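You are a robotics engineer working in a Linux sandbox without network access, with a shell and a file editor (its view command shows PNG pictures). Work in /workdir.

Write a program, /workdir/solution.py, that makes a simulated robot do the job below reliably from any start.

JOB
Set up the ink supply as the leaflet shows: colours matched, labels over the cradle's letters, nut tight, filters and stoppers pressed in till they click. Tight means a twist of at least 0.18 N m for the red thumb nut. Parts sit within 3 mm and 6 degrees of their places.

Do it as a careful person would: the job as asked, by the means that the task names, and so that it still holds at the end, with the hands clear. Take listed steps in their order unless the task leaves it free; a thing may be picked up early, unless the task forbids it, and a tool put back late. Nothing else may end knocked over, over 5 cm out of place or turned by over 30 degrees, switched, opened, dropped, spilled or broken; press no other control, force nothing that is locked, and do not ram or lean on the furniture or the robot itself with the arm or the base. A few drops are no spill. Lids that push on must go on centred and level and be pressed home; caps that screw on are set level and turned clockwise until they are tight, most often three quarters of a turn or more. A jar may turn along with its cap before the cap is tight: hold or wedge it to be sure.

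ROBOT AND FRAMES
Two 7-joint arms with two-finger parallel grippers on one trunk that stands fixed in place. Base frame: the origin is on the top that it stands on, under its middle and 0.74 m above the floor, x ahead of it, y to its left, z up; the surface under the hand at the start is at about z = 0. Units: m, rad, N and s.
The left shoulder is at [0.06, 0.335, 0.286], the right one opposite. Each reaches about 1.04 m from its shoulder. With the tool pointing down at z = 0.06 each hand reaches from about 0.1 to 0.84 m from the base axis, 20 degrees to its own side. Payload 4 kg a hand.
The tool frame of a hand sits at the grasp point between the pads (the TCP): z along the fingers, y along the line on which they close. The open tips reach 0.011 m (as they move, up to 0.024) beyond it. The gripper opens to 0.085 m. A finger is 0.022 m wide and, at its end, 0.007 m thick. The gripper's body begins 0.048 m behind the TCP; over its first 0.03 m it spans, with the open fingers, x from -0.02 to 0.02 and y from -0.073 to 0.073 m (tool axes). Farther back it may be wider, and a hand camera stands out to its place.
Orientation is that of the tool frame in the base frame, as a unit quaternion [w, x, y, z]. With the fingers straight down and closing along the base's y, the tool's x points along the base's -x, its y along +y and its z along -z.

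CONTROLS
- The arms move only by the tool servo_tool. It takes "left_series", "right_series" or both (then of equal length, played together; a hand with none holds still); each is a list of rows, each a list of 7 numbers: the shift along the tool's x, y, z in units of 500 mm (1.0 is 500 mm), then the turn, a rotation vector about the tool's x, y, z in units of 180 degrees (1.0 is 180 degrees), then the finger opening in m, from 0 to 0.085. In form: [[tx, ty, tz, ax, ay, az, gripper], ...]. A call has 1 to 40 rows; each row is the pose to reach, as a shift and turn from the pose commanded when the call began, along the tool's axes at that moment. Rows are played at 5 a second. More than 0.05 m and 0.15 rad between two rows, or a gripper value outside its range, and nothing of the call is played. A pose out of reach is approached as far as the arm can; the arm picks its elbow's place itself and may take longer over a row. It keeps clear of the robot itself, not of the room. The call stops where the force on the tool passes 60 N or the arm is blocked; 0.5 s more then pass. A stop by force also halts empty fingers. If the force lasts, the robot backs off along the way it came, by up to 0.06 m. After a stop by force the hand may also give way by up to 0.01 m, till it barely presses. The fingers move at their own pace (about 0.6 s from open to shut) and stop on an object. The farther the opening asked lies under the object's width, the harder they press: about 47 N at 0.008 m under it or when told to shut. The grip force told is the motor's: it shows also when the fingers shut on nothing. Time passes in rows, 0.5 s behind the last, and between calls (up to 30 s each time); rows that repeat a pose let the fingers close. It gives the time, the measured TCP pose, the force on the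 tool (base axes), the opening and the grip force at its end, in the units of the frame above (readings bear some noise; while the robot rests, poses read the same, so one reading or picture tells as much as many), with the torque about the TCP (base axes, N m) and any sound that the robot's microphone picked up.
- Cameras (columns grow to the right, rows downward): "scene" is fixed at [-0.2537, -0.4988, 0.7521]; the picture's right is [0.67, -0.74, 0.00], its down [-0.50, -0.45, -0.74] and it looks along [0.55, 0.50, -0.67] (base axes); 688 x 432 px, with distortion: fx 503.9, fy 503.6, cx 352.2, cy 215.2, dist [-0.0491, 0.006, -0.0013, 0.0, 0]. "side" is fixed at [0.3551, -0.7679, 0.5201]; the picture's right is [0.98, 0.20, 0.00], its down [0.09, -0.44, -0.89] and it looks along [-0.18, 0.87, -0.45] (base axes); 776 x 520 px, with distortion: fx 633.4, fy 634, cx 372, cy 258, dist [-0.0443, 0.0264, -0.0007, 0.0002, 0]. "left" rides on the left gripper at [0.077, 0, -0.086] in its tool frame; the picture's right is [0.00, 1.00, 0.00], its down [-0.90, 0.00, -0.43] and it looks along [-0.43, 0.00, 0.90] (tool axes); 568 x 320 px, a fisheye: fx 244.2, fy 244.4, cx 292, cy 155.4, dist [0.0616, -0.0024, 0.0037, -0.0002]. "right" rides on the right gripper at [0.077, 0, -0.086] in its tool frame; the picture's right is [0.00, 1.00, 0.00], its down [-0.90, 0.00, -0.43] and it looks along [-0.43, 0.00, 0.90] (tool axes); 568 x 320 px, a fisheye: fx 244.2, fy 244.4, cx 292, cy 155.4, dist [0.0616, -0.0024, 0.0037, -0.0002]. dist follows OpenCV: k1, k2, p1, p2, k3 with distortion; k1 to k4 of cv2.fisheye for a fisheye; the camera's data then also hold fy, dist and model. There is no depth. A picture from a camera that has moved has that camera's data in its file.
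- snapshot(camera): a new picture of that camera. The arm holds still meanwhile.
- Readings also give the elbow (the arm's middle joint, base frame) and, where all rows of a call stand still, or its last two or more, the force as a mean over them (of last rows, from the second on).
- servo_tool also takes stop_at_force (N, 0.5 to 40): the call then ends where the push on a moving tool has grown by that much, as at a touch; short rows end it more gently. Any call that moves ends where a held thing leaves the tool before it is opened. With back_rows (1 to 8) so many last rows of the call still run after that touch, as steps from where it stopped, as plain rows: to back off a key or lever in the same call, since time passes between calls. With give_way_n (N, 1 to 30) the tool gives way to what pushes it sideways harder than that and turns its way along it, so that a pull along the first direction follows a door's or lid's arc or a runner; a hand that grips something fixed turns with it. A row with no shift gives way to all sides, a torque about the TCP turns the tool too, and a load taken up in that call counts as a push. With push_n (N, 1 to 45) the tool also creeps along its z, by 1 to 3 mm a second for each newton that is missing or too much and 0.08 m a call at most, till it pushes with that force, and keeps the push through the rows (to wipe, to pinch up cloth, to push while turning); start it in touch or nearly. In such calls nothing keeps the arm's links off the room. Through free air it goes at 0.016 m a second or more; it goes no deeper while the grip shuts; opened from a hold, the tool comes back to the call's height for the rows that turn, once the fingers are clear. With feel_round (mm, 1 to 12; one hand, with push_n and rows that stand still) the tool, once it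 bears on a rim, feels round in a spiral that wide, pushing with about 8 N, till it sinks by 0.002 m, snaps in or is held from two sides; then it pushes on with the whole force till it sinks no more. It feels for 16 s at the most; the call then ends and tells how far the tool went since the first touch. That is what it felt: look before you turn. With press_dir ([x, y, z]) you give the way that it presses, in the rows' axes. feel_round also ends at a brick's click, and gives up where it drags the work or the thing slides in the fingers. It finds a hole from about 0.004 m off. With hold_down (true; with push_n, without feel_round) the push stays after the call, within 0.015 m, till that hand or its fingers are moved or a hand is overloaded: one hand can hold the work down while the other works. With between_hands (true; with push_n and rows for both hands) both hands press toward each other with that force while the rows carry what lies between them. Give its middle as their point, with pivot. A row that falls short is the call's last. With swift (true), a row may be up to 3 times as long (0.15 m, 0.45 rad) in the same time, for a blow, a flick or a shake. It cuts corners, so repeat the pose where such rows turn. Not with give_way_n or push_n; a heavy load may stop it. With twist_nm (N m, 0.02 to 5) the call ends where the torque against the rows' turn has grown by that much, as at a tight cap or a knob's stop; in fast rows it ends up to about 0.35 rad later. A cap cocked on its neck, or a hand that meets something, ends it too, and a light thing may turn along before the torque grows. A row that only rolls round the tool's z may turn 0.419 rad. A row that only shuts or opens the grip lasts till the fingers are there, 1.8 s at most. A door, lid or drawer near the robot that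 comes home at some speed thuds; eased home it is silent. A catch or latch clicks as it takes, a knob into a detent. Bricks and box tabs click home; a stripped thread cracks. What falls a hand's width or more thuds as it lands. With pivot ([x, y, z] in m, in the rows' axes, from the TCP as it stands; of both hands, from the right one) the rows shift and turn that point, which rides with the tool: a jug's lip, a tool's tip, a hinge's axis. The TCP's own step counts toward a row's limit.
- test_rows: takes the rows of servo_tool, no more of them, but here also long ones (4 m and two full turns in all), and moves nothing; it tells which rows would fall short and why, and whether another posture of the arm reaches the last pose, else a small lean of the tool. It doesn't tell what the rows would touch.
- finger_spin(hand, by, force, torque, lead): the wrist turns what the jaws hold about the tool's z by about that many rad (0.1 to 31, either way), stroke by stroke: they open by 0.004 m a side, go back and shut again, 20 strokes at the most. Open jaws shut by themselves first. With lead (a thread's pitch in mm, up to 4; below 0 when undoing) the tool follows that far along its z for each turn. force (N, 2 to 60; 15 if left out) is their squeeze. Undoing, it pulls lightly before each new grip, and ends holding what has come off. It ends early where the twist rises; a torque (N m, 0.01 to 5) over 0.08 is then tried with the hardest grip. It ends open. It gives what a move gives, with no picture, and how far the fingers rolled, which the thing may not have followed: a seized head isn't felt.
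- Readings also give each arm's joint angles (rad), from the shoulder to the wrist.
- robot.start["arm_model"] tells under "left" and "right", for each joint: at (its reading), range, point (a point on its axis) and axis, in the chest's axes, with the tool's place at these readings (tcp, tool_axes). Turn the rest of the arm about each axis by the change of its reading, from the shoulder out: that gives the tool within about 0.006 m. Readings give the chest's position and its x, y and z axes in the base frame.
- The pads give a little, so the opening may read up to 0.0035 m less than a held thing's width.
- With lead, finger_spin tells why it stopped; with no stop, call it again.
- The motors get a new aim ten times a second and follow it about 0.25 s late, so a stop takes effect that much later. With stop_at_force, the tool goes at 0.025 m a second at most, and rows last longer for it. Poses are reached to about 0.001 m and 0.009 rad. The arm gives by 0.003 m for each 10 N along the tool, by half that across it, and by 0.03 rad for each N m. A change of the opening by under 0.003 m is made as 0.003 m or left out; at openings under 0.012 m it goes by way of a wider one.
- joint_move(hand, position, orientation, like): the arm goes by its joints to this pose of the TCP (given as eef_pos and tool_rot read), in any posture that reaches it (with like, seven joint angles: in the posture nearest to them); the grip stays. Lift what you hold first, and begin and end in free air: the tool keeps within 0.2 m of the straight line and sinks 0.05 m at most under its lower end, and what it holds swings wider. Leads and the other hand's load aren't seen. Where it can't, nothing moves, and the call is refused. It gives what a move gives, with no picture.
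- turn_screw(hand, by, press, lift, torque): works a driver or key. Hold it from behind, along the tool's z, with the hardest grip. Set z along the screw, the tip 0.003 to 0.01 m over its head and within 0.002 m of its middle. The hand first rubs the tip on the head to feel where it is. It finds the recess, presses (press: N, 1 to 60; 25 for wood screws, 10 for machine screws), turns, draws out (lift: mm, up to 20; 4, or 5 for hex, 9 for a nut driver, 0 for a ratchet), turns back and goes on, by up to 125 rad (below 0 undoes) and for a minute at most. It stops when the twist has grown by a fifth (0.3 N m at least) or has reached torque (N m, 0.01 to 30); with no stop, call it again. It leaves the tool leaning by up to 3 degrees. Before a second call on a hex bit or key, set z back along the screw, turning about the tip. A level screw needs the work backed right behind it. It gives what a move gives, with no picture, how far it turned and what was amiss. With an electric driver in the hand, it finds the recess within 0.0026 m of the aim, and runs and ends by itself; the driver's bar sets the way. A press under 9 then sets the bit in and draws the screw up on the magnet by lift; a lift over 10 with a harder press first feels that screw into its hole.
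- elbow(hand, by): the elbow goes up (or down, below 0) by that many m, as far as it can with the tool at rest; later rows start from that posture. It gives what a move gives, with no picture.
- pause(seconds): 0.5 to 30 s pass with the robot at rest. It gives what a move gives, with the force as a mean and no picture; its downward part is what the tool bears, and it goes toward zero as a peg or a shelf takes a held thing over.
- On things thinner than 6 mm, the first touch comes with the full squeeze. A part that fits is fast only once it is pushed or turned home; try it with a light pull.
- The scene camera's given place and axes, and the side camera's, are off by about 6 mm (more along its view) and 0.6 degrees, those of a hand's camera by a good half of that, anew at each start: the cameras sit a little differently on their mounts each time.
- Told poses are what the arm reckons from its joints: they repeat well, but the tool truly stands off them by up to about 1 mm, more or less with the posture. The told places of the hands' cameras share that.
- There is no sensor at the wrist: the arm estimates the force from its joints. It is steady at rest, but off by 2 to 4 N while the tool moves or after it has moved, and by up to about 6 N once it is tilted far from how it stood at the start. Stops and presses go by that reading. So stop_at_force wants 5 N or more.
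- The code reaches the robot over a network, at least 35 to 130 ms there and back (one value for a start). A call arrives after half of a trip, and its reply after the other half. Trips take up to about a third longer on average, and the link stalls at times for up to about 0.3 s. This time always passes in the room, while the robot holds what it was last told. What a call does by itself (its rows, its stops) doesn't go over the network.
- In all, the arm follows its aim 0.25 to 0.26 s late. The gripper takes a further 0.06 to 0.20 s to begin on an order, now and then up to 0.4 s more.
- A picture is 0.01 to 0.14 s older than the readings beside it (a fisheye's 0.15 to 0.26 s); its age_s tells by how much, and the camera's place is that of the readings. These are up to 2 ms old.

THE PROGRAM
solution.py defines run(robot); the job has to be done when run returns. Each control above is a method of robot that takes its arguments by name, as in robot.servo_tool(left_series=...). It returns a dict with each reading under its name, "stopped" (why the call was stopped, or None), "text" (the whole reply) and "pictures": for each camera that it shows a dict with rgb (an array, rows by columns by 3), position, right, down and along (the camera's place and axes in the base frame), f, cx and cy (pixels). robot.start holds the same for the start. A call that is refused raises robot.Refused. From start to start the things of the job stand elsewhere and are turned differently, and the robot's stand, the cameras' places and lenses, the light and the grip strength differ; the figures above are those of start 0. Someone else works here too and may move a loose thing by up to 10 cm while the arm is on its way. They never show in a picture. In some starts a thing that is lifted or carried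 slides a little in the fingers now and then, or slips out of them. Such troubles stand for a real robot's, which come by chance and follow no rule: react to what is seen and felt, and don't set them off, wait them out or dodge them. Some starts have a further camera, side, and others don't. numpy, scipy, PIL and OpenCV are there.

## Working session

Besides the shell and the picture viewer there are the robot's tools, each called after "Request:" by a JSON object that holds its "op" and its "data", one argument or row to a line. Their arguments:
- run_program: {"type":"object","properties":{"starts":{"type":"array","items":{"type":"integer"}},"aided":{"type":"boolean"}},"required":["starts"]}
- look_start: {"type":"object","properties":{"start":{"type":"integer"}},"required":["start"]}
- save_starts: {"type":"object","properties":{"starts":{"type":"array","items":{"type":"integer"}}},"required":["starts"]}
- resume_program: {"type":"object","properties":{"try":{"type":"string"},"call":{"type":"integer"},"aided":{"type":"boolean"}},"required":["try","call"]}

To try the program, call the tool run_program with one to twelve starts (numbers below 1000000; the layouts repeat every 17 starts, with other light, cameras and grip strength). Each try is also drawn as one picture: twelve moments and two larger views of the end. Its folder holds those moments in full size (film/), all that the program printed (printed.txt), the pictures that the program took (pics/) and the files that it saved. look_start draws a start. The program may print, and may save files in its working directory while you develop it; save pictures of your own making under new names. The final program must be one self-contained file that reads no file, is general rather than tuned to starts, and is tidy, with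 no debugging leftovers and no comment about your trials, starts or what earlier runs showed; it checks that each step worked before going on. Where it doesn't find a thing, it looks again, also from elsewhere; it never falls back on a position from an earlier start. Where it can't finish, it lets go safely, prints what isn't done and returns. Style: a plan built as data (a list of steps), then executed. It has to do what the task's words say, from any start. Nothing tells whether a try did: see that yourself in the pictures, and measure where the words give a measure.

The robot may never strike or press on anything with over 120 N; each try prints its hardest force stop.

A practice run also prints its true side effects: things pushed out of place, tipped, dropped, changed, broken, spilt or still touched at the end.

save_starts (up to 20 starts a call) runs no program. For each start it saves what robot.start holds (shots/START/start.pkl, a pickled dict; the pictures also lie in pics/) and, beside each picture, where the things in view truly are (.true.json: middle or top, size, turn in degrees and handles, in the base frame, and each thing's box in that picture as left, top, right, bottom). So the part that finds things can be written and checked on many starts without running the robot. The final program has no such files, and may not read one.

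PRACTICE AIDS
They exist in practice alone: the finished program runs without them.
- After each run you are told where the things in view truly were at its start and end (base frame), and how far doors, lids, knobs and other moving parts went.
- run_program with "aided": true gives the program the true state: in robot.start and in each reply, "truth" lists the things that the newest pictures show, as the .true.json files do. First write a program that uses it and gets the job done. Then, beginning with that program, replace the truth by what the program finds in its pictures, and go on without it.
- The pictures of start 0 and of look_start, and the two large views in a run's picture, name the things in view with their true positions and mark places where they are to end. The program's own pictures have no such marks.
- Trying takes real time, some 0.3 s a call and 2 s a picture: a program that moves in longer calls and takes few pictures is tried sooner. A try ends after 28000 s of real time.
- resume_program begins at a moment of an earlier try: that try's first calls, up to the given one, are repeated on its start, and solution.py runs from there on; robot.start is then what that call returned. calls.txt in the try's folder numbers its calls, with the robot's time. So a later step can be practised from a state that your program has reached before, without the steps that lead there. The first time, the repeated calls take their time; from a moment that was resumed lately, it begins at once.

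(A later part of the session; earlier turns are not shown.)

```bash
cd /workdir && cat src/h_finder.py src/i_fitter.py
```

```text
# ---------------------------------------------------------------- finding things

SEEN = 0.22     # the least score of a fit that counts
LOW = 0.058     # what is spotted higher than this lies on top of something
ANY_WAY = [(0, 0), (180, 0), (30, 15), (-30, 15), (90, 10), (-90, 10)]
# Distance and (heading, pitch) choices of the pictures that tell how a camera sits on its mount.
LENS_VIEWS = [(0.33, ANY_WAY), (0.2, [(0, 15), (-25, 25)]), (0.2, [(90, 25), (-90, 25), (60, 30), (-60, 30)]),
              (0.2, [(180, 15), (150, 10), (-150, 10)])]
LENS_VIEWS_AFAR = [(0.2, [(heading + aside, pitch) for pitch in (35, 48) for aside in (0, 12, -12)])
                   for heading in (-90, -50, -130, 90, 50, 130)]
# Rounds of searching: the camera's height, and the spots that it looks at, from the board's middle.
ROUNDS = [(0.3, [(0.01, 0.33), (-0.04, 0.17), (0.03, 0), (0.03, -0.17), (0.01, -0.34), (-0.11, -0.33), (-0.11, -0.16)]),
          (0.29, [(x, s * y) for x, s in ((0.1, 1), (-0.12, -1)) for y in (-0.4, -0.2, 0, 0.15, 0.3)]),
          (0.38, [(x, s * y) for x, s in ((-0.25, 1), (0, -1), (0.18, 1)) for y in (-0.6, -0.3, 0, 0.3, 0.5)])]


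class Finder:
    """Keeps the bench up to date from pictures."""

    def __init__(self, pilot, bench):
        self.pilot, self.bench = pilot, bench
        self.mirages = []       # places where a part seemed to be and was not

    def survey(self):
        """Find the board and the cradle, learn how the cameras sit, and find the parts."""
        bench, pilot = self.bench, self.pilot
        self.find_board()
        views = self.sweep(*ROUNDS[0])
        self.find_cradle(views)
        for arm in (pilot.active, pilot.other(pilot.active)):
            views += self.tune_lens(arm)
        self.read_letters(views)
        self.search(bench.parts, [view for view in views if any(view.lens is arm.lens for arm in pilot.crew)])

    def find_board(self):
        views = []
        for x, y in ((0.33, 0.15), (0.33, -0.3), (0.4, -0.05), (0.3, -0.6), (0.3, 0.5)):
            views += self.pilot.gaze(np.array([x, y, 0]), 0.52, ANY_WAY)
            fit = find_board(views) if len(views) > 1 else None
            if fit:
                self.bench.board = fit.pose
                return
        raise Trouble("the kit board is not to be seen")

    def sweep(self, height, spots):
        return [view for x, y in spots for view in self.pilot.gaze(self.bench.board.p + (x, y, 0), height, ANY_WAY)]

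    def tune_lens(self, arm):
        """Calibrate this arm's camera on the cradle; an arm that cannot get there is left out of the work."""
        bench, middle = self.bench, self.bench.cradle((0, 0, 0.04))
        views = []
        for distance, ways in LENS_VIEWS + LENS_VIEWS_AFAR:
            views += self.pilot.gaze(middle, distance, ways, [arm]) if len(views) < 4 else []
        if len(views) < 3:
            self.pilot.crew = [other for other in self.pilot.crew if other is not arm]
            return []
        things = [(CRADLE, bench.cradle, bench.screens(cradle=False)), (BOARD, bench.board, bench.screens())]
        bench.cradle, bench.board = (upright((*pose.p[:2], z), pose.yaw)
                                     for pose, z in zip(calibrate(arm.lens, views, things), (BOARD_TOP, 0)))
        return views

    def fit_cradle(self, guess, views):
        """The fit of the cradle from this guess, with the fitted parts taken along as screens."""
        shift = guess @ (self.bench.cradle or guess).inv()
        screens = sum((part.kind.shape.solids.placed(shift @ part.pose) for part in self.bench.parts if part.fitted), TRUNK)
        nearest = sorted(views, key=lambda view: view.pixel_size(guess.p))[:4]
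        fit = refine(CRADLE, guess, nearest, freedom((8, 8, 0.3), (0.03, 0.03, 5)), screens, (6, 4, 3, 2, 2))
        return Fit(upright((*fit.pose.p[:2], BOARD_TOP), fit.pose.yaw), fit.support, fit.count)

    def find_cradle(self, views):
        """Find the cradle by its slots or by a tank in it; its letters face the way they did, if that is known."""
        bench = self.bench
        guesses = cradle_guesses(views, bench.board)
        if bench.cradle:
            guesses = [bench.cradle] + [g if g.R[:, 0] @ bench.cradle.R[:, 0] > 0 else g @ HALF_TURN for g in guesses]
        for tank in [part for part in bench.parts if part.fitted and part.kind is TANK and part.colour != "black"][:2]:
            for point, yaw in itertools.product(self.candidates(tank, views, [0.09], TRUNK)[:1], np.arange(-42, 43, 6)):
                guesses.append(upright((*point[:2], tank.pose.p[2]), bench.cradle.yaw + yaw * DEG) @ tank.seat.inv())
        best = max((self.fit_cradle(guess, views) for guess in guesses), key=lambda fit: fit.support)
        if best.support < 0.15:
            raise Trouble("the cradle is not to be seen")
        bench.move_cradle(best.pose)

    def read_letters(self, views):
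        """Settle which long side of the cradle bears the coloured letters."""
        cradle, views = self.bench.cradle, list(views)
        for side in (90, -90, 60, -120, None):
            votes = letter_votes(cradle, views) - letter_votes(cradle @ HALF_TURN, views)
            if abs(votes) > 0.6:
                self.bench.cradle = cradle if votes > 0 else cradle @ HALF_TURN
                return
            if side:
                ways = [(cradle.yaw / DEG + side + aside, pitch) for aside in (0, 30, -30) for pitch in (35, 22)]
                views += self.pilot.gaze(cradle((0, 0, 0.03)), 0.33, ways)
        raise Trouble("the cradle's letters are not to be seen")

    def search(self, wanted, views=None):
        """Look over the table, farther afield each round, till the wanted parts are found; check the rest as well."""
        bench, seen = self.bench, []
        for number, (height, spots) in enumerate(ROUNDS):
            seen += views if views and not number else self.sweep(height, spots)
            self.find_cradle(seen)
            for part in bench.parts:
                if part.pose and not part.fitted and 0 < self.confirm(part, seen, part.pose).support < 0.6 * SEEN:
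                    part.pose = None
            for part in bench.parts:
                if part.pose is None and all(arm.load is not part for arm in self.pilot.arms):
                    self.spot(part, seen, wide=number > 0)
            if all(part.pose for part in wanted):
                return

    def spot(self, part, views, wide):
        bench = self.bench
        known = bench.screens(part).grown(3 * MM) + (Solids() if wide else bench.room().grown(-0.01))
        heights = (0.025, 0.055, 0.085) if part.kind is TANK else (0.008, 0.017, 0.026, 0.06, 0.112)
        merit = SEEN
        for point in self.candidates(part, views, heights, known)[:10 if wide else 6]:
            fit = self.recognise(part, views, point)
            doubts = sum(other is part.kind and np.linalg.norm(place - fit.pose.p) < 0.015 for other, place in self.mirages)
            if fit.support * 0.7 ** doubts > merit:
                part.pose, merit = fit.pose, fit.support * 0.7 ** doubts
            if merit > 0.42:
                break

    def candidates(self, part, views, heights, known):
        """Points, likeliest first, at which the views agree on a patch of the part's colour outside what is known."""
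        kind, board, cell = part.kind, self.bench.board.p, 0.003
        xs, ys = board[0] + np.arange(-0.45, 0.3, cell), board[1] + np.arange(-0.7, 0.6, cell)
        images = [(view, view.likeness(part.colour, kind.size), view.shadow(known)) for view in views]
        astray = np.hypot(np.maximum(np.abs(xs - board[0]) - 0.14, 0)[:, None], np.maximum(np.abs(ys - board[1]) - 0.31, 0))
        spread, found = (0.011 if kind in (TANK, BAR) else 0.004) / cell, []
        for z in heights:
            flat = [view.plan_view(image, z, xs, ys, hidden) for view, image, hidden in images]
            share = sum(image * valid for image, valid in flat) / (sum(valid for _, valid in flat) + 1.0)
            merit = cv2.GaussianBlur(share ** 2, (0, 0), spread) - 0.7 * cv2.GaussianBlur(share ** 2, (0, 0), 3 * spread)
            for i, j in np.argwhere((merit == cv2.dilate(merit, np.ones((7, 7)))) & (merit > 0.015)):
                point = np.array([xs[i], ys[j], z])
                gap = known.distance([point])[0]
                if gap > -3 * MM and (z < LOW or part.fitted or gap < 0.4 * kind.size + 0.01):
                    found.append((merit[i, j] / (1 + astray[i, j] / 0.05), point))
        points = []
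        for _, point in sorted(found, key=lambda item: -item[0]):
            if all(np.linalg.norm(point - other) > kind.slack + 0.01 for other in points):
                points.append(point)
        return points

    def evidence(self, part, views, point):
        """The nearest views that show the point, each with its image of what speaks for the part and against it."""
        screens = self.bench.screens(part)
        views = [view for view in views if view.sees(point[None], screens)[0]]
        return [(view, (view.likeness(part.colour, part.kind.size) - 0.4) * ~in_front(view, screens, point))
                for view in sorted(views, key=lambda view: view.pixel_size(point))[:5]]

    def scored(self, part, evidence, guess, stiffness):
        """The fit from this guess, scored by its edges and its colour together."""
        shape, views = part.kind.shape, [view for view, _ in evidence]
        fit = refine(shape, guess, views, stiffness, self.bench.screens(part), (4, 3, 2.5, 2, 2))
        return Fit(fit.pose, 1e-3 + fit.support * np.sqrt(max(coverage(shape, fit.pose, evidence), 0)), fit.count)

    def confirm(self, part, views, guess):
        """The fit from a pose at which the part has been seen; its score is zero if no view shows the place."""
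        evidence = self.evidence(part, views, guess.p)
        return self.scored(part, evidence, guess, freedom((2, 2, 0.3), (0.5, 0.5, 3))) if evidence else Fit(guess, 0.0, 0)

    def rested(self, kind, pose):
        """The pose laid exactly on the surface under it, or None if it is far from standing or lying flat there."""
        axis = np.argmax(np.abs(pose.R[2]))
        up = pose.R[:, axis] * np.sign(pose.R[2, axis])
        if kind.round and lies(pose):
            up = unit(Z - pose.R[:, 2] * pose.R[2, 2])
        R = swing(up, Z) @ pose.R
        heights = self.bench.levels(pose.p) + kind.height(R)
        z = heights[np.abs(heights - pose.p[2]).argmin()]
        return Pose(R, (*pose.p[:2], z)) if angle(up, Z) < 28 * DEG and abs(z - pose.p[2]) < 6 * MM else None

    def polished(self, part, evidence, guess):
        """The fit from this guess, or the one flat on the surface if that does about as well."""
        fit = self.scored(part, evidence, guess, freedom(4, 8))
        flat = self.rested(part.kind, fit.pose)
        flat = flat and self.scored(part, evidence, flat, freedom((4, 4, 0.2), (0.1, 0.1, 8)))
        return flat if flat and flat.support > 0.85 * fit.support else fit

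    def recognise(self, part, views, point):
        """The best fit of the part near the point, however it lies."""
        kind, evidence = part.kind, self.evidence(part, views, point)
        if len(evidence) < 2:
            return Fit(upright(point), 0.0, 0)
        floors = np.r_[self.bench.levels(point), 0.012]
        if point[2] > LOW:
            floors = point[2] - np.linspace(0.003, 0.5 * kind.size + 0.005, 8)
        guesses = silhouettes(kind.shape, kind.attitudes, point, kind.slack, floors, evidence)
        flat = [guess for guess in guesses if np.abs(guess.R[2]).max() > 0.99]
        fits = [self.scored(part, evidence, guess, freedom(4, 8)) for guess in guesses[:6] + flat[:2] + [part.pose] if guess]
        best = max(fits, key=lambda fit: fit.support)
        return max((self.polished(part, evidence, best.pose @ twin) for twin in (Pose(), kind.twin) if twin),
                   key=lambda fit: fit.support + (0.1 * self.label_votes(part, fit.pose, views) if kind is TANK else 0))

    def label_votes(self, tank, pose, views):
        return label_votes(pose, views, self.bench.screens(tank))

    def close_views(self, part):
        """Pictures of the part from close by; of a tank, such that a narrow side shows."""
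        def wish(sights):
            return 4 * max(0.35 - np.abs(sights @ part.pose.R[:, 1]).max(), 0) * (part.kind is TANK)

        return self.pilot.watch(part.middle, (0.15, 0.19, 0.25) if part.kind.round else (0.2, 0.24, 0.3), part, wish)

    def locate(self, part):
        """Find out exactly how a loose part lies, searching for it if it is not where it was."""
        for _ in range(4):
            if part.pose is None:
                self.search([part])
            if part.pose is None:
                break
            views = self.close_views(part)
            fit = self.recognise(part, views, part.middle)
            if fit.support > SEEN:
                moved = np.linalg.norm(fit.pose.p - part.pose.p) > 0.008
                part.pose = fit.pose
                if not moved:
                    return views + (self.tell_ends(part) if part.kind is FILTER else [])
            else:
                self.mirages.append((part.kind, part.pose.p))
                part.pose = None
        raise Trouble(f"the {part.name} is not to be found")

    def tell_ends(self, part):
        """Settle which end of a lying filter is the longer, chamfered one, from very close and side on."""
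        axis, views, votes = part.pose.R[:, 2], [], 0.0
        heading, screens = np.arctan2(axis[1], axis[0]) / DEG, self.bench.screens(part)
        for distance, side in itertools.product((0.065, 0.085, 0.11), (90, -90)) if lies(part.pose) else []:
            ways = [(heading + side + aside, pitch) for pitch in (35, 22, 5) for aside in (0, 20, -20)]
            for view in self.pilot.gaze(part.pose.p, distance, ways, aside=0.42, screens=screens):
                here, turned = (refine(part.kind.shape, part.pose @ twin, [view], freedom((2, 2, 0.5), (1, 1, 4)), screens,
                                       (7, 4, 3, 2, 2)) for twin in (Pose(), OVERTURN))
                views, votes = views + [view], votes + here.support - turned.support
            if len(views) >= 3 or len(views) and abs(votes) > 0.09:
                break
        if votes < 0:
            part.pose = part.pose @ OVERTURN
        return views

    def in_hand(self, arm, view):
        """See how the load really sits between the pads; it may have slid or turned there."""
        shape, tool, taken = arm.load.kind.shape, view.tool, arm.grasp.tool.inv()
        stiffness, screens, best = freedom((0.8, 0.4, 0.8), (0.5, 3, 0.5), tool.R), self.bench.screens(), (-np.inf, None)
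        for dx, dz, tilt in itertools.product((0, 3, -3), (0, 3, 6, -3), (0, 9, -9)):
            start = tool @ Pose(turn(Y * tilt * DEG), (dx * MM, 0, dz * MM)) @ arm.hold
            fit = refine(shape, tool @ taken, [view], stiffness, screens, (4, 3, 2, 2), start)
            merit = fit.support * (1 - 0.025 * np.hypot(dx, dz) - 0.005 * abs(tilt))
            best = max(best, (merit, fit), key=lambda item: item[0])
        arm.hold = tool.inv() @ best[1].pose
        return best[1]

    def base_in(self, view, arm):
        """The pose, as this view shows it, of the cradle or tank that the arm's load goes into."""
        bench, part = self.bench, arm.load
        load = part.kind.shape.solids.grown(1.5 * MM).placed(arm.load_pose)
        fit = refine(CRADLE, bench.cradle, [view], freedom((2, 2, 0.7), (0.15, 0.15, 1)), bench.screens(cradle=False) + load,
                     (7, 5, 3.5, 2.5, 2, 2))
        if part.base is None:
            return fit.pose
        guess = fit.pose @ bench.cradle.inv() @ part.base.pose
        return refine(TANK.shape, guess, [view], freedom((0.8, 0.8, 0.4), (0.2, 0.2, 0.7)), bench.screens(part.base) + load,
                      (4, 3, 2, 2)).pose


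# ---------------------------------------------------------------- handling the parts

HOVER = 0.04        # the hand takes its last look from this far over a grip
SQUEEZE = 0.008     # the fingers are sent this far under a part's width
TOUCH = 7           # newtons that count as a touch
TIGHT = 0.3         # the twist, in N m, to which the nut is driven


class Fitter:
    """Does the steps of the leaflet.  Each of them checks its own work and may be tried again."""

    def __init__(self, robot):
        self.bench = Bench()
        self.pilot = Pilot(robot, self.bench)
        self.finder = Finder(self.pilot, self.bench)
        self.planner = Planner(self.pilot, self.bench)

    def fetch(self, part):
        """Get the part into a hand in a grip that it can be fitted in, by way of rests if need be."""
        for _ in range(5):
            if not self.pilot.carrier:
                self.finder.locate(part)
            move = self.planner.plan(part)
            if not self.pilot.carrier:
                self.pick(part, move)
            if move.final:
                return move
            self.put_down(part, move)
        raise Trouble(f"the {part.name} cannot be taken in a way that lets it be fitted")

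    def pick(self, part, move):
        arm, grip = move.arm, move.grip
        tool = move.start @ grip.tool
        self.pilot.travel(arm, tool.shifted(HOVER * Z), grip.opening, tool)
        fit = self.finder.confirm(part, [arm.look()], move.start)
        if 0 < fit.support < 0.5 * SEEN:
            raise Trouble(f"the {part.name} is no longer where it was")
        tool = tool.shifted(fit.pose.p - move.start.p)
        arm.glide(tool.shifted(0.022 * Z))
        if not self.reach(arm, tool):
            raise Trouble(f"the fingers met something on their way to the {part.name}")
        arm.grip(grip.width - SQUEEZE, rest=3)
        arm.load, arm.hold, part.pose = part, grip.tool.inv().shifted(arm.pose.inv()(tool.p) * [1, 0, 1]), None
        arm.grasp = replace(grip, tool=arm.hold.inv())
        if arm.holds:
            arm.shift(HOVER * Z, stride=0.01)
        self.check_hold(arm)

    @staticmethod
    def reach(arm, tool, stride=0.003):
        """Move the tool up to a pose, stopping at a touch; whether it got there."""
        arm.glide(tool, stride=stride, stop_at_force=TOUCH)
        return arm.pose.gap(tool)[0] < 3 * MM

    @staticmethod
    def check_hold(arm):
        if not arm.holds:
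            raise Trouble(f"the {arm.load.name} is not in the fingers")

    def let_go(self, arm, opening=None):
        """Open the fingers and draw them up off the load, which stays where it is."""
        part, part.pose, arm.load = arm.load, arm.load_pose, None
        arm.grip(opening or arm.grasp.opening, rest=2)
        arm.shift(HOVER * Z, stride=0.01, rest=3)

    def put_down(self, part, move):
        arm = move.arm
        tool = move.goal @ arm.hold.inv()
        self.pilot.travel(arm, tool.shifted(HOVER * Z), None, tool)
        self.check_hold(arm)
        arm.glide(tool, stride=0.003, stop_at_force=TOUCH)
        self.let_go(arm)

    def sight(self, arm, seat):
        """Where the load has to go, by one picture that shows both it and its seat."""
        self.check_hold(arm)
        view = arm.look()
        self.finder.in_hand(arm, view)
        goal = self.finder.base_in(view, arm) @ seat
        if arm.load.kind.round:
            goal = Pose(swing(arm.load_pose.R[:, 2], goal.R[:, 2]) @ arm.load_pose.R, goal.p)
        return goal

    @staticmethod
    def miss(arm, goal):
        """How far the load's foot is from the line down to its goal."""
        foot = arm.load.kind.foot * Z
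        return np.linalg.norm((arm.load_pose(foot) - goal(foot))[:2])

    def hover(self, arm, goal, gap):
        """Bring the load over its goal, with its foot `gap` short of the first touch."""
        over = goal.shifted(Z * (arm.load.kind.depth + gap))
        descent = {"stride": 0.005, "stop_at_force": TOUCH} if arm.load_pose.p[2] > over.p[2] + 0.005 else {}
        if arm.glide(over @ arm.hold.inv(), rest=3, **descent)["stopped"]:
            raise Trouble(f"the {arm.load.name} met something over its seat")

    def offer(self, part):
        """Fetch the part and hold it just over its seat; returns the arm, and the seat as its camera sees it."""
        move = self.fetch(part)
        arm, seat = move.arm, self.bench.base_of(part).inv() @ move.goal
        tool = move.goal @ arm.hold.inv()
        gap = max(POST_TOP * MM + BOARD_TOP - (move.goal.p[2] + part.kind.foot + part.kind.depth), 0) + 0.012
        self.pilot.travel(arm, tool.shifted(Z * (part.kind.depth + gap)), None, tool)
        goal = self.sight(arm, seat)
        if self.miss(arm, goal) > 2 * MM:
            self.hover(arm, goal, gap)
        for _ in range(3):
            self.hover(arm, goal, 4 * MM)
            goal = self.sight(arm, seat)
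            if self.miss(arm, goal) < 1.5 * MM:
                break
        for gap in (3, 2, 1.5, 2, 1.5):
            self.hover(arm, goal, gap * MM)
            if gap < 3 and self.miss(arm, goal) < 0.4 * MM:
                break
        return arm, goal

    def lower(self, arm, goal):
        """Lower the load till it touches; how far short of the goal it then is."""
        short = arm.load_pose.p[2] - goal.p[2]
        arm.shift(-Z * (short + 3 * MM), stride=0.001 if short < 0.02 else 0.002, stop_at_force=TOUCH)
        self.check_hold(arm)
        return arm.load_pose.p[2] - goal.p[2]

    def insert(self, arm, goal):
        """Lower the load into its seat, feeling for the way in if it lands on the rim; how far short it stays."""
        short = self.lower(arm, goal)
        if short > arm.load.kind.depth - 3 * MM:
            arm.glide(arm.pose, rest=4, push_n=9, feel_round=4, press_dir=(-arm.pose.R[2]).tolist())
            short = self.lower(arm, goal)
        return short

    def set_in(self, part):
        """A tank into its slot, or the bar over the post."""
        arm, goal = self.offer(part)
        if self.insert(arm, goal) > 4 * MM:
            raise Trouble(f"the {part.name} caught on its way down")
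        self.let_go(arm)
        self.check_seated(arm, part, goal)

    def check_seated(self, arm, part, goal):
        fit = self.finder.confirm(part, [arm.look()], goal)
        part.pose, part.fitted = fit.pose, True
```

```bash
cd /workdir && for f in build trace expbase exp4 exp5 exp6 exp7 exp8 dbg fake load rv ds t6 t17 t9; do echo "#### $f"; cat dev/$f.py; done; cat dev/lg.sh; ls runs; nproc; free -g
```

```text
#### build
import sys,glob
src=''.join(open(f).read() for f in sorted(glob.glob('/workdir/src/*.py')))
for t in sys.argv[1:]: src+='\n\n'+open(f'/workdir/dev/{t}.py').read()
open('/workdir/solution.py','w').write(src); compile(src,'solution.py','exec'); print(len(src.splitlines()),'lines')
#### trace
# ---- development tracing
import pickle, time, sys, traceback, builtins
np.set_printoptions(precision=2, suppress=True, linewidth=200)
_log = open('log.txt', 'w'); _T = {'n': 0, 'pics': [], 'truth': {}, 'clock': 0, 't0': time.time()}
def log(*a):
    _log.write('[%d %.0f] ' % (_T['n'], _T['clock']) + ' '.join(str(x) for x in a) + '\n'); _log.flush()
def fmt(P): return '%s z%s' % (P.p * 1000, P.R[:, 2]) + ' yaw %.1f' % (P.yaw / DEG)
def dfmt(P): return '%s mm %s deg' % (P.p * 1000, rotvec(P.R) / DEG)
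class Spy:
    def __init__(s, robot): s.r = robot; s.start = robot.start; s.Refused = robot.Refused; s.last = robot.start
    def __getattr__(s, name):
        def f(**k):
            try: r = getattr(s.r, name)(**k)
            except s.r.Refused as e:
                log('  REFUSED', name, e, {a: np.array(b) for a, b in k.items() if a in ('position','orientation','like')}); _T['refused']=k; raise
            _T['n'] += 1
            if name == 'snapshot':
                c = k['camera']; p = dict(r['pictures'][c]); p.update(cam=c, n=_T['n'], truth=r.get('truth'), opening=s.last.get(c + '_gripper_width'),
                    tool=(s.last.get(c + '_eef_pos'), s.last.get(c + '_tool_rot')))
                _T['pics'].append(p); log('  snap', c, '#%d' % (len(_T['pics']) - 1))
            elif name != 'test_rows':
                h = k.get('hand') or ('left' if 'left_series' in k else 'right'); s.last = r; _T['clock'] = r['clock']
                o = {a: b for a, b in k.items() if a not in ('left_series', 'right_series', 'position', 'orientation', 'like', 'hand')}
                extra = {a: (b[:90].replace('the force on the tool changed by as much as was asked','FORCE') if a == 'stopped' else b) for a, b in r.items() if not a.startswith(('left', 'right', 'chest', 'clock', 'text', 'pictures', 'truth', 'stopped ')) and b is not None}
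                tail = [l for l in r['text'].split('\n') if l.strip() and not l.startswith(('left', 'right', 'chest', 'clock', 'stopped', 'heard'))]
                log('  ', name[:5], h[0], o or '', 'p', np.array(r[h + '_eef_pos']) * 1000, 'F', np.array(r[h + '_ft_force']).round(0), 'w %.1f' % (r[h + '_gripper_width'] * 1000),
                    ('q %s' % np.array(r[h + '_joint angles'])) if name == 'joint_move' or _T.get('q') else '', extra or '', tail or '')
            return r
        return f
def save_log():
    pickle.dump(_T['pics'], open('log.pkl', 'wb')); log('real time %.0f' % (time.time() - _T['t0']))
#### expbase
def dump(F,name):
    b,pil=F.bench,F.pilot; d=lambda P:None if P is None else (P.R,P.p)
    pickle.dump(dict(n=_T['n'],board=d(b.board),cradle=d(b.cradle),parts=[(d(p.pose),p.fitted) for p in b.parts],
        arms=[(a.lens.error,a.lens.gains,a.opening,b.parts.index(a.load) if a.load else None,d(a.hold),a.grasp and (d(a.grasp.tool),a.grasp.width,a.grasp.cost,a.grasp.final)) for a in pil.arms],
        crew=[pil.arms.index(a) for a in pil.crew],active=pil.arms.index(pil.active),start=_T['start']),open('s_%s.pkl'%name,'wb')); log('DUMPED',name,'call',_T['n'])
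def restore(robot,path):
    s=pickle.load(open(path,'rb')); u=lambda x:None if x is None else Pose(*x); _T['start']=s['start']
    robot.start={**s['start'],**robot.start}; robot.last=robot.start
    F=Fitter(robot); b,pil=F.bench,F.pilot; b.board,b.cradle=u(s['board']),u(s['cradle'])
    for p,(P,f) in zip(b.parts,s['parts']): p.pose,p.fitted=u(P),f
    for a,(e,g,o,l,h,G) in zip(pil.arms,s['arms']):
        a.lens.error,a.lens.gains,a.opening,a.load,a.hold=e,g,o,None if l is None else b.parts[l],u(h); a.grasp=G and Grip(u(G[0]),*G[1:])
    pil.active=pil.arms[s['active']]; pil.crew=[pil.arms[k] for k in s['crew']]; _T['n']=s['n']
    return F
def truths(name):
    T=_T['pics'][-1]['truth'] if _T['pics'] else None
    if not T: return []
    T=T if isinstance(T,list) else T['things']
    return [t for t in T if name in t['name']]
def tname(part):
    return {TANK:part.colour+' ink',BAR:'clamp bar',NUT:'nut',FILTER:'filter',STOPPER:part.colour+' stopper'}[part.kind]
def terr(part,pose):
    T=truths(tname(part))
    if not T or pose is None: return ''
    pts=shape_body(part.kind.shape).points; m=pose((pts.max(0)+pts.min(0))/2)
    t=min(T,key=lambda t:np.linalg.norm(t['centre']-m)); return 'ERR %s tilt %s/%.0f'%(((m-t['centre'])*1000).round(1),t['tilt'],angle(pose.R[:,2],Z)/DEG)
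def wrap(cls,name,after,before=None):
    f=getattr(cls,name); static=isinstance(cls.__dict__[name],staticmethod)
    def g(*a,**k):
        x=before(*a,**k) if before else None
        t=time.time(); r=f(*a,**k); _T['dt']=time.time()-t
        after(r,x,*a,**k); return r
    setattr(cls,name,staticmethod(g) if static else g)
wrap(Finder,'tune_lens',lambda r,x,s,arm:log('lens',arm.hand,len(r),arm.lens.error[:3]*1000,arm.lens.error[3:]/DEG,'cradle',fmt(s.bench.cradle)))
wrap(Finder,'read_letters',lambda r,x,s,v:log('letters: cradle',fmt(s.bench.cradle),[(t['centre'],t['yaw']) for t in truths('cradle')]))
wrap(Finder,'search',lambda r,x,s,w,v=None:log('search %.0fs:'%_T['dt'],[(p.name[:9],None if p.pose is None else (p.pose.p*1000).round().astype(int).tolist()) for p in s.bench.parts if not p.fitted]))
wrap(Finder,'locate',lambda r,x,s,p:log('located',p.name,fmt(p.pose),terr(p,p.pose)))
wrap(Finder,'confirm',lambda r,x,s,p,v,g:len(v)==1 and log('confirm',p.name,'%.2f n %d'%(r.support,r.count),'moved',(r.pose.p-g.p)*1000,rotvec(r.pose.R@g.R.T)/DEG,terr(p,r.pose)))
wrap(Finder,'in_hand',lambda r,x,s,arm,v:log('in_hand %.2f n %d'%(r.support,r.count),'moved',(arm.hold.p-x.p)*1000,rotvec(arm.hold.R@x.R.T)/DEG,terr(arm.load,r.pose)),lambda s,arm,v:arm.hold)
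wrap(Finder,'base_in',lambda r,x,s,v,arm:log('base_in moved',(r.p-x.p)*1000,rotvec(r.R@x.R.T)/DEG,'load rel',dfmt((r@arm.load.seat).inv()@arm.load_pose)),lambda s,v,arm:s.bench.base_of(arm.load))
wrap(Planner,'plan',lambda r,x,s,p,*a,**k:log('plan %.0fs'%_T['dt'],p.name,r.arm.hand,'cost %.1f final %d lean %.0f'%(r.cost,r.final,angle(r.grip.tool.R[:,2],-Z)/DEG),'w',r.grip.width,'goal',fmt(r.goal)))
wrap(Fitter,'lower',lambda r,x,*a:log('lower: short %.1f'%(r*1000)))
def run(robot):
    _T['start']={k:v for k,v in robot.start.items() if k!='pictures'}
    try: _run(Spy(robot))
    except Exception: log(traceback.format_exc())
    save_log()
#### exp4
def retry(F,fn,*a):
    for k in range(4):
        try: return fn(*a)
        except Trouble as e:
            log('TROUBLE',e)
            arm=F.pilot.carrier
            if arm and not arm.holds: arm.load=None; arm.grip(0.05)
            if F.pilot.active: F.pilot.active.shift(0.04*Z)
    raise Trouble('gave up')
def _run(robot):
    F=Fitter(robot); F.finder.survey(); dump(F,'survey')
    for k,p in enumerate(F.bench.parts[:5]):
        retry(F,F.set_in,p); dump(F,'p%d'%k)
    retry(F,F.offer,F.bench.parts[5]); dump(F,'nut')
#### exp5
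def retry(F,fn,*a):
    for k in range(4):
        try: return fn(*a)
        except Trouble as e:
            log('TROUBLE',e)
            arm=F.pilot.carrier
            if arm and not arm.holds: arm.load=None; arm.grip(0.05)
            if F.pilot.active: F.pilot.active.shift(0.04*Z)
    raise Trouble('gave up')
def _run(robot):
    F=restore(robot,'/workdir/runs/016_start20/s_survey.pkl'); P=F.bench.parts
    P[0].pose=upright((.31,.005,.051),81*DEG)
    arm,goal=F.offer(P[0]); arm.shift(np.array([.0015,.0018,0]),rest=2); log('miss',F.miss(arm,goal))
    log(F.insert(arm,goal)); F.let_go(arm); F.check_seated(arm,P[0],goal); dump(F,'p0')
    for k,p in list(enumerate(P[:5]))[1:]:
        retry(F,F.set_in,p); dump(F,'p%d'%k)
    retry(F,F.offer,P[5]); dump(F,'nut')
#### exp6
def _run(robot):
    F=restore(robot,'/workdir/runs/017_start20/s_nut.pkl'); P=F.bench.parts; arm=F.pilot.carrier; _T['n']=316
    def foot():
        log('T',arm.read('ft_torque'),arm.joints[-1]); arm.look(); log([(t['centre'],t['yaw'],t['tilt'],t['foot_top_z']) for t in truths('nut')+truths('cradle')+truths('clamp')+truths('cyan ink')],'%.0f'%(time.time()-_T['t0']))
    foot()
    for tq in (0.25,0.35,0.5,0.7,1.0,1.5):
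        r=arm.link.call('finger_spin',hand=arm.hand,by=1,torque=tq,lead=1.0); log(r['stopped']); foot()
#### exp7
def near_truth(part,goal):
    T=truths(tname(part)); t=min(T,key=lambda t:np.linalg.norm(t['centre']-goal.p)); return t['centre'],t['tilt'],t['foot_top_z']
def retry(F,fn,*a):
    for k in range(4):
        try: return fn(*a)
        except Trouble as e:
            log('TROUBLE',e)
            if 'joint_move' in str(e):
                k=_T['refused']; arm=F.pilot.active; q0=arm.joints; q1=np.array(k['like'])
                log('limits',arm.chain.limits); log([arm.chain.place(q)[2].p for q in np.linspace(q0,q1,5)])
                T=Pose(Rotation.from_quat(np.roll(k['orientation'],-1)).as_matrix(),k['position']); m=arm.pose.inv()@T
                r=arm.link.robot.test_rows(**{arm.hand+'_series':[[*(m.p/.5),*(rotvec(m.R)/np.pi),arm.opening]]}); log(r['text'])
            arm=F.pilot.carrier
            if arm and not arm.holds: arm.load=None; arm.grip(0.05)
    raise Trouble('gave up')
def _run(robot):
    F=restore(robot,'/workdir/runs/018_start20/s_p5.pkl'); P=F.bench.parts
    for k in (6,10,7):
        part=P[k]; arm,goal=retry(F,F.offer,part); dump(F,'over%d'%k)
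        short=F.lower(arm,goal); arm.look(); log('short',short,near_truth(part,goal))
        for j in range(14):
            r=arm.shift(-Z*0.001,rest=3); f=arm.read('ft_force')
            log('short %.1f'%((arm.load_pose.p[2]-goal.p[2])*1000),f)
            if r.get('heard') or f[2]>40 or r['stopped']: break
        F.finder.in_hand(arm,arm.look()); log(near_truth(part,goal))
        F.let_go(arm); F.check_seated(arm,part,goal); log(near_truth(part,goal)); part.pose=F.bench.place_of(part); dump(F,'p%d'%k)
#### exp8
def _run(robot):
    F=restore(robot,'/workdir/runs/018_start20/s_p5.pkl'); arm=F.pilot.arms[1]; arm.opening=0.008
    log(arm.joints,fmt(arm.pose))
    q1=np.array([ 1.2 ,  0.58,  0.  ,  1.92, -2.07, -1.06,  0.75]); q0=arm.joints
    T=arm.chain.place(q1)[2]
    def tr(T,q,**k):
        try:
            a=dict(hand='right',position=T.p.tolist(),orientation=np.roll(Rotation.from_matrix(T.R).as_quat(),1).tolist())
            if q is not None: a['like']=q.tolist()
            arm.link.call('joint_move',**a); log('asked',q); return True
        except Trouble: return False
    for s in (1,.8,.6,.4,.2):
        q=q0+s*(q1-q0); log('share',s,q)
        if tr(arm.chain.place(q)[2],q): break
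    for s in (.6,.8,1):
        q=q0+s*(q1-q0); log('share',s,q); tr(arm.chain.place(q)[2],q)
    log('no like'); tr(T,None)
#### dbg
_route0=Pilot._route
def _route1(self,arm,target,onward,hand,obstacles):
    try: return _route0(self,arm,target,onward,hand,obstacles)
    except Trouble:
        log('ROUTE from',fmt(arm.pose),arm.joints,'to',fmt(target),'gaps',obstacles.gap(hand.placed(arm.pose)),obstacles.gap(hand.placed(target)),self.bench.obstacles(arm.load).gap(hand.placed(target)))
        q,s=arm.chain.postures(onward); log(len(q),q[np.argsort(s)[:3]],np.sort(s)[:3])
        for k in np.argsort(s)[:2]:
            J=arm.chain.place(q[k])[0]; log('forearm',obstacles.solids.distance(np.linspace(J[3],J[5],5)),arm.chain.follow(q[k],onward,raised(target,hand)))
        raise
Pilot._route=_route1
#### fake
# kinematic stand-in for the robot (blank pictures); usage: python3 dev/fake.py START
import sys,os,pickle,numpy as np
class Fake:
    class Refused(Exception): pass
    def __init__(s,st,G):
        s.G=G; s.start=pickle.load(open(f'/workdir/shots/{st}/start.pkl','rb')); s.t=0
        s.ch={h:G['Chain'](s.start,h) for h in('left','right')}; s.q={h:np.array(s.start[h+'_joint angles']) for h in s.ch}; s.w={h:.085 for h in s.ch}
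        s.cmd={h:s.ch[h].place(s.q[h])[2] for h in s.ch}; s.pic=s.start['pictures']; s.start={**s.start,**s.read()}
    def ik(s,h,P,q):
        c=s.ch[h]
        for i in range(30):
            pts,ax,T=c.place(q); e=np.r_[P.p-T.p,.3*s.G['rotvec'](P.R@T.R.T)]
            if np.linalg.norm(e)<1e-5: break
            J=np.c_[np.cross(ax,T.p-pts),.3*ax].T; d=J.T@np.linalg.solve(J@J.T+1e-5*np.eye(6),e)
            q=np.clip(q+d*min(1,.3/np.abs(d).max()),c.limits[0]+.03,c.limits[1]-.03)
        return q
    def read(s,stopped=None):
        from scipy.spatial.transform import Rotation
        r=dict(stopped=stopped,text='',clock=s.t)
        for h,c in s.ch.items():
            T=c.place(s.q[h])[2]
            r.update({h+'_eef_pos':T.p.tolist(),h+'_tool_rot':np.roll(Rotation.from_matrix(T.R).as_quat(),1).tolist(),h+'_joint angles':s.q[h].tolist(),h+'_gripper_width':s.w[h],h+'_ft_force':[0,0,0],h+'_ft_torque':[0,0,0],h+'_mean force':[0,0,0]})
        return r
    def servo_tool(s,left_series=None,right_series=None,**k):
        h='left' if left_series else 'right'; rows=np.array(left_series or right_series); assert 1<=len(rows)<=40
        d=np.diff(np.r_[np.zeros((1,6)),rows[:,:6]],axis=0)
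        if np.linalg.norm(d[:,:3],axis=1).max()*.5>.05 or np.linalg.norm(d[:,3:],axis=1).max()*np.pi>.15 or rows[:,6].max()>.085: raise s.Refused('rows too long')
        for r in rows:
            P=s.cmd[h]@s.G['Pose'](s.G['turn'](r[3:6]*np.pi),r[:3]*.5); s.q[h]=s.ik(h,P,s.q[h]); s.w[h]=r[6]
        s.cmd[h]=s.ch[h].place(s.q[h])[2]; s.t+=.2*len(rows)+.5
        return s.read()
    def joint_move(s,hand,position,orientation,like):
        from scipy.spatial.transform import Rotation
        P=s.G['Pose'](Rotation.from_quat(np.roll(orientation,-1)).as_matrix(),position); q=s.ik(hand,P,np.array(like))
        s.t+=1+np.abs(q-s.q[hand]).max()/.38; s.q[hand]=q; s.cmd[hand]=P; return s.read()
    def snapshot(s,camera):
        C=s.ch[camera].place(s.q[camera])[2]@s.G['CAMERA_MOUNT']
        return dict(pictures={camera:{**s.pic[camera],'rgb':np.full((320,568,3),90,np.uint8),'position':C.p,'right':C.R[:,0],'down':C.R[:,1],'along':C.R[:,2]}})
    def pause(s,**k): return s.read()
    def finger_spin(s,**k): return s.read()
if __name__=='__main__':
    os.makedirs('/workdir/runs/fake',exist_ok=True); os.chdir('/workdir/runs/fake')
    G={'__name__':'__main__'}; exec(compile(open('/workdir/solution.py').read(),'/workdir/solution.py','exec'),G)
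    G['run'](Fake(int(sys.argv[1]),G))
#### load
import sys,pickle,glob,time; sys.path.insert(0,'/workdir')
for _f in sorted(glob.glob('/workdir/src/*.py')): exec(compile(open(_f).read(),_f,'exec'))
from dev.mont import mont
np.set_printoptions(precision=3,suppress=True,linewidth=170)
def draw(view,items,scale=2,r=None,screens=None,at=None):
    im=cv2.resize(view.rgb,None,fx=scale,fy=scale,interpolation=cv2.INTER_CUBIC)
    for shape,pose in items:
        pts,n,o,s=find_edges(view,shape,pose,screens,2)
        for q,oo,ss in zip(view.project(pts),o,s):
            cv2.circle(im,tuple(np.round((q+.5)*scale-.5).astype(int)),1 if scale>2 else 0,(0,255,0) if ss>0.1 and abs(oo)<0.8 else (255,0,0),-1)
    if r:
        c=(view.project(items[0][1].p if at is None else at)+.5)*scale
        im=cv2.getRectSubPix(im,(int(2*r*scale),int(2*r*scale)),(float(np.clip(c[0],0,im.shape[1]-1)),float(np.clip(c[1],0,im.shape[0]-1))))
    return im[::-1,::-1].copy()
#### rv
exec(open('/workdir/dev/load.py').read())
def state(path):
    s=pickle.load(open(path,'rb')); u=lambda x:None if x is None else Pose(*x)
    b=Bench(); b.board,b.cradle=u(s['board']),u(s['cradle'])
    for p,(P,f) in zip(b.parts,s['parts']): p.pose,p.fitted=u(P),f
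    lens={}
    for h,a in zip(HANDS,s['arms']): lens[h]=Lens(); lens[h].error,lens[h].gains=a[0],a[1]
    return b,lens,s
def views(run,lens):
    V={}
    for p in pickle.load(open(f'/workdir/runs/{run}/log.pkl','rb')):
        v=View(p,lens[p['cam']],min(p['opening'],OPEN)); v.hand=p['cam']; v.n=p['n']; T=p['truth']; v.truth=T if isinstance(T,list) or T is None else T['things']; V[p['n']]=v
    return V
def true(v,name): return [t for t in v.truth if name in t['name']]
def save(im,name): cv2.imwrite('/workdir/tmp/'+name+'.png',im[...,::-1])
#### ds
exec(open('/workdir/dev/load.py').read())
KINDS=[TANK,BAR,NUT,FILTER,STOPPER]
def things(p):
    T=p['truth']; return T if isinstance(T,list) else T['things']
def dataset(run):
    L=pickle.load(open(f'/workdir/runs/{run}/log.pkl','rb')); s=pickle.load(open(f'/workdir/runs/{run}/end.pkl','rb'))
    lens={}
    for h,a in zip(HANDS,s['arms']): lens[h]=Lens(); lens[h].error=a[0]
    V=[]
    for p in L:
        v=View(p,lens[p['cam']],min(p['opening'],OPEN)); v.tag=p.get('tag'); v.hand=p['cam']; v.n=p['n']; V.append(v); v.balanced
    b=Bench(); b.board,b.cradle=Pose(*s['board']),Pose(*s['cradle'])
    truth={}
    for p in L:
        for t in things(p): truth[(t['name'],tuple(t['centre']))]=t
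    return b,V,list(truth.values())
RUNS=['015_start%d'%k for k in (18,19,21,26,30)]
def crop(v,point,r,scale,img=None):
    im=v.rgb if img is None else img
    c=v.project(np.array(point)); im=cv2.getRectSubPix(im,(2*r,2*r),(float(np.clip(c[0],0,567)),float(np.clip(c[1],0,319))))
    return cv2.resize(im,None,fx=scale,fy=scale,interpolation=cv2.INTER_CUBIC)
#### t6
exec(open('/workdir/dev/load.py').read())
def world(st,seed=0):
    """bench from the saved truth; the axis heading of lying parts is random"""
    b=Bench(); rng=np.random.default_rng(st+100*seed); txt=open('truth_all.txt').read().split('-- ')[1:][st].split('\n')[1:]
    free=lambda k,c:next(p for p in b.parts if p.kind is k and p.pose is None and p.colour==c)
    for l in txt:
        if not l.strip() or 'box' in l: continue
        w=l.split(); name=' '.join(w[:-5]); x,y,z,yaw,tilt=map(float,w[-5:])
        if name=='clamp bar': b.board=upright((x-.11,y+.21,0)); free(BAR,'white').pose=upright((x,y,z),yaw*DEG)
        elif name=='ink tank cradle': b.cradle=upright((x,y,.009),yaw*DEG)
        elif 'nut' in name: free(NUT,'red').pose=upright((x,y,z))
        elif 'ink tank' in name:
            R=turn(Z*yaw*DEG) if tilt<5 else turn(-X*tilt*DEG)@turn(Z*((np.pi if st==1 else 0) if st in(1,8,12) else np.pi/2))
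            free(TANK,w[0]).pose=Pose(R,(x,y,z))@Pose(None,(0,0,-.006))
        elif 'filter' in name or 'stopper' in name:
            k=FILTER if 'filter' in name else STOPPER
            h=(yaw+90*rng.choice([-1,1]))*DEG if seed<2 else rng.uniform(0,7)
            R=turn(Z*h)@turn(Y*(tilt if tilt!=91 else 90)*DEG); P=Pose(R,(x,y,z))@Pose(None,(0,0,.0005 if k is FILTER else .0035))
            if tilt==91: P.p[2]=(0.009 if z>.012 else 0)+k.radius
            free(k,'white' if k is FILTER else w[0]).pose=P
    return b
if __name__=='__main__':
  seed=int(sys.argv[1])
  for st in map(int,sys.argv[2:]):
    class R: start=pickle.load(open(f'shots/{st}/start.pkl','rb'))
    b=world(st,seed); pil=Pilot(R,b); pl=Planner(pil,b); out=[]; t=time.time()
    if st in(1,7,16): pil.crew=pil.arms[1:]
    for p in b.parts:
        s=p.name[:3]+{TANK:'T',STOPPER:'S'}.get(p.kind,'')+':'
        for k in range(4):
            try: T=pl.plan(p)
            except Trouble: s+='NONE'; break
            pil.active=T.arm; p.pose=T.goal
            s+='%s%.0f/%.0f'%(T.arm.hand[0],T.cost,angle(T.grip.tool.R[:,2],-Z)/DEG)
            if T.final: break
            s+='>'; p.pose=Pose(T.goal.R,(*T.goal.p[:2],.009+p.kind.height(T.goal.R)))
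        p.pose=b.place_of(p); p.fitted=True; out.append(s)
    print(st,' '.join(out),'%.0fs'%(time.time()-t),flush=True)
#### t17
exec(open('/workdir/dev/t6.py').read().split("if __name__")[0])
# for each layout and port: which leans work at the port (best cost over azimuth), camera below / on top
for st in map(int,sys.argv[1:]):
    class R: start=pickle.load(open(f'shots/{st}/start.pkl','rb'))
    b=world(st); pil=Pilot(R,b); pl=Planner(pil,b); print('==',st)
    for p in b.parts:
        if p.kind in (FILTER,STOPPER):
            seats=[(0,b.place_of(p)@s) for s in spins(24)]; G=[g for g in lying_grips(p.kind) if g.final]; s=''
            for arm in pil.arms:
                s+=' '+arm.hand[0]+': '
                for cam in (0,1):
                    s+=' '.join('%3.1f'%c if c<10 else ' - ' for c in [pl.placing(arm,p,g,seats,arm.joints,np.inf)[0] for g in G[cam::4]])+' | '
            print('%-6s'%(p.name[:3]+p.base.colour[:3]),s,flush=True)
        p.pose=b.place_of(p); p.fitted=True
#### t9
exec(open('/workdir/dev/load.py').read())
L=pickle.load(open(sys.argv[1]+'/log.pkl','rb')); ns=list(map(int,sys.argv[3:]))
mont([p['rgb'][::-1,::-1].copy() for n in ns for p in L if p['n']==n],sys.argv[2],2,1.25)
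#!/bin/bash
# lg.sh RUN [tail] [width]
grep -v -E "^\[[0-9 ]+\]  +(snap|joint.*\] *$|servo [lr]  p .* w [0-9.]+ *$)" /workdir/runs/$1*/log.txt | cut -c1-${3:-200} | tail -${2:-60}
002_start0
003_start1
003_start12
003_start14
003_start2
003_start8
004_start0
005_start0
006_start0
007_start0
008_start0
009_start0
010_start17
011_start17
012_start17
013_start17
014_start18
014_start21
014_start26
014_start33
015_start18
015_start19
015_start21
015_start26
015_start30
015_start33
016_start17
016_start20
016_start26
017_start20
018_start20
019_start20
020_start20
021_start20
022_start20
023_start20
fake
2
               total        used        free      shared  buff/cache   available
Mem:               3           0           3           0           0           3
Swap:              0           0           0
```

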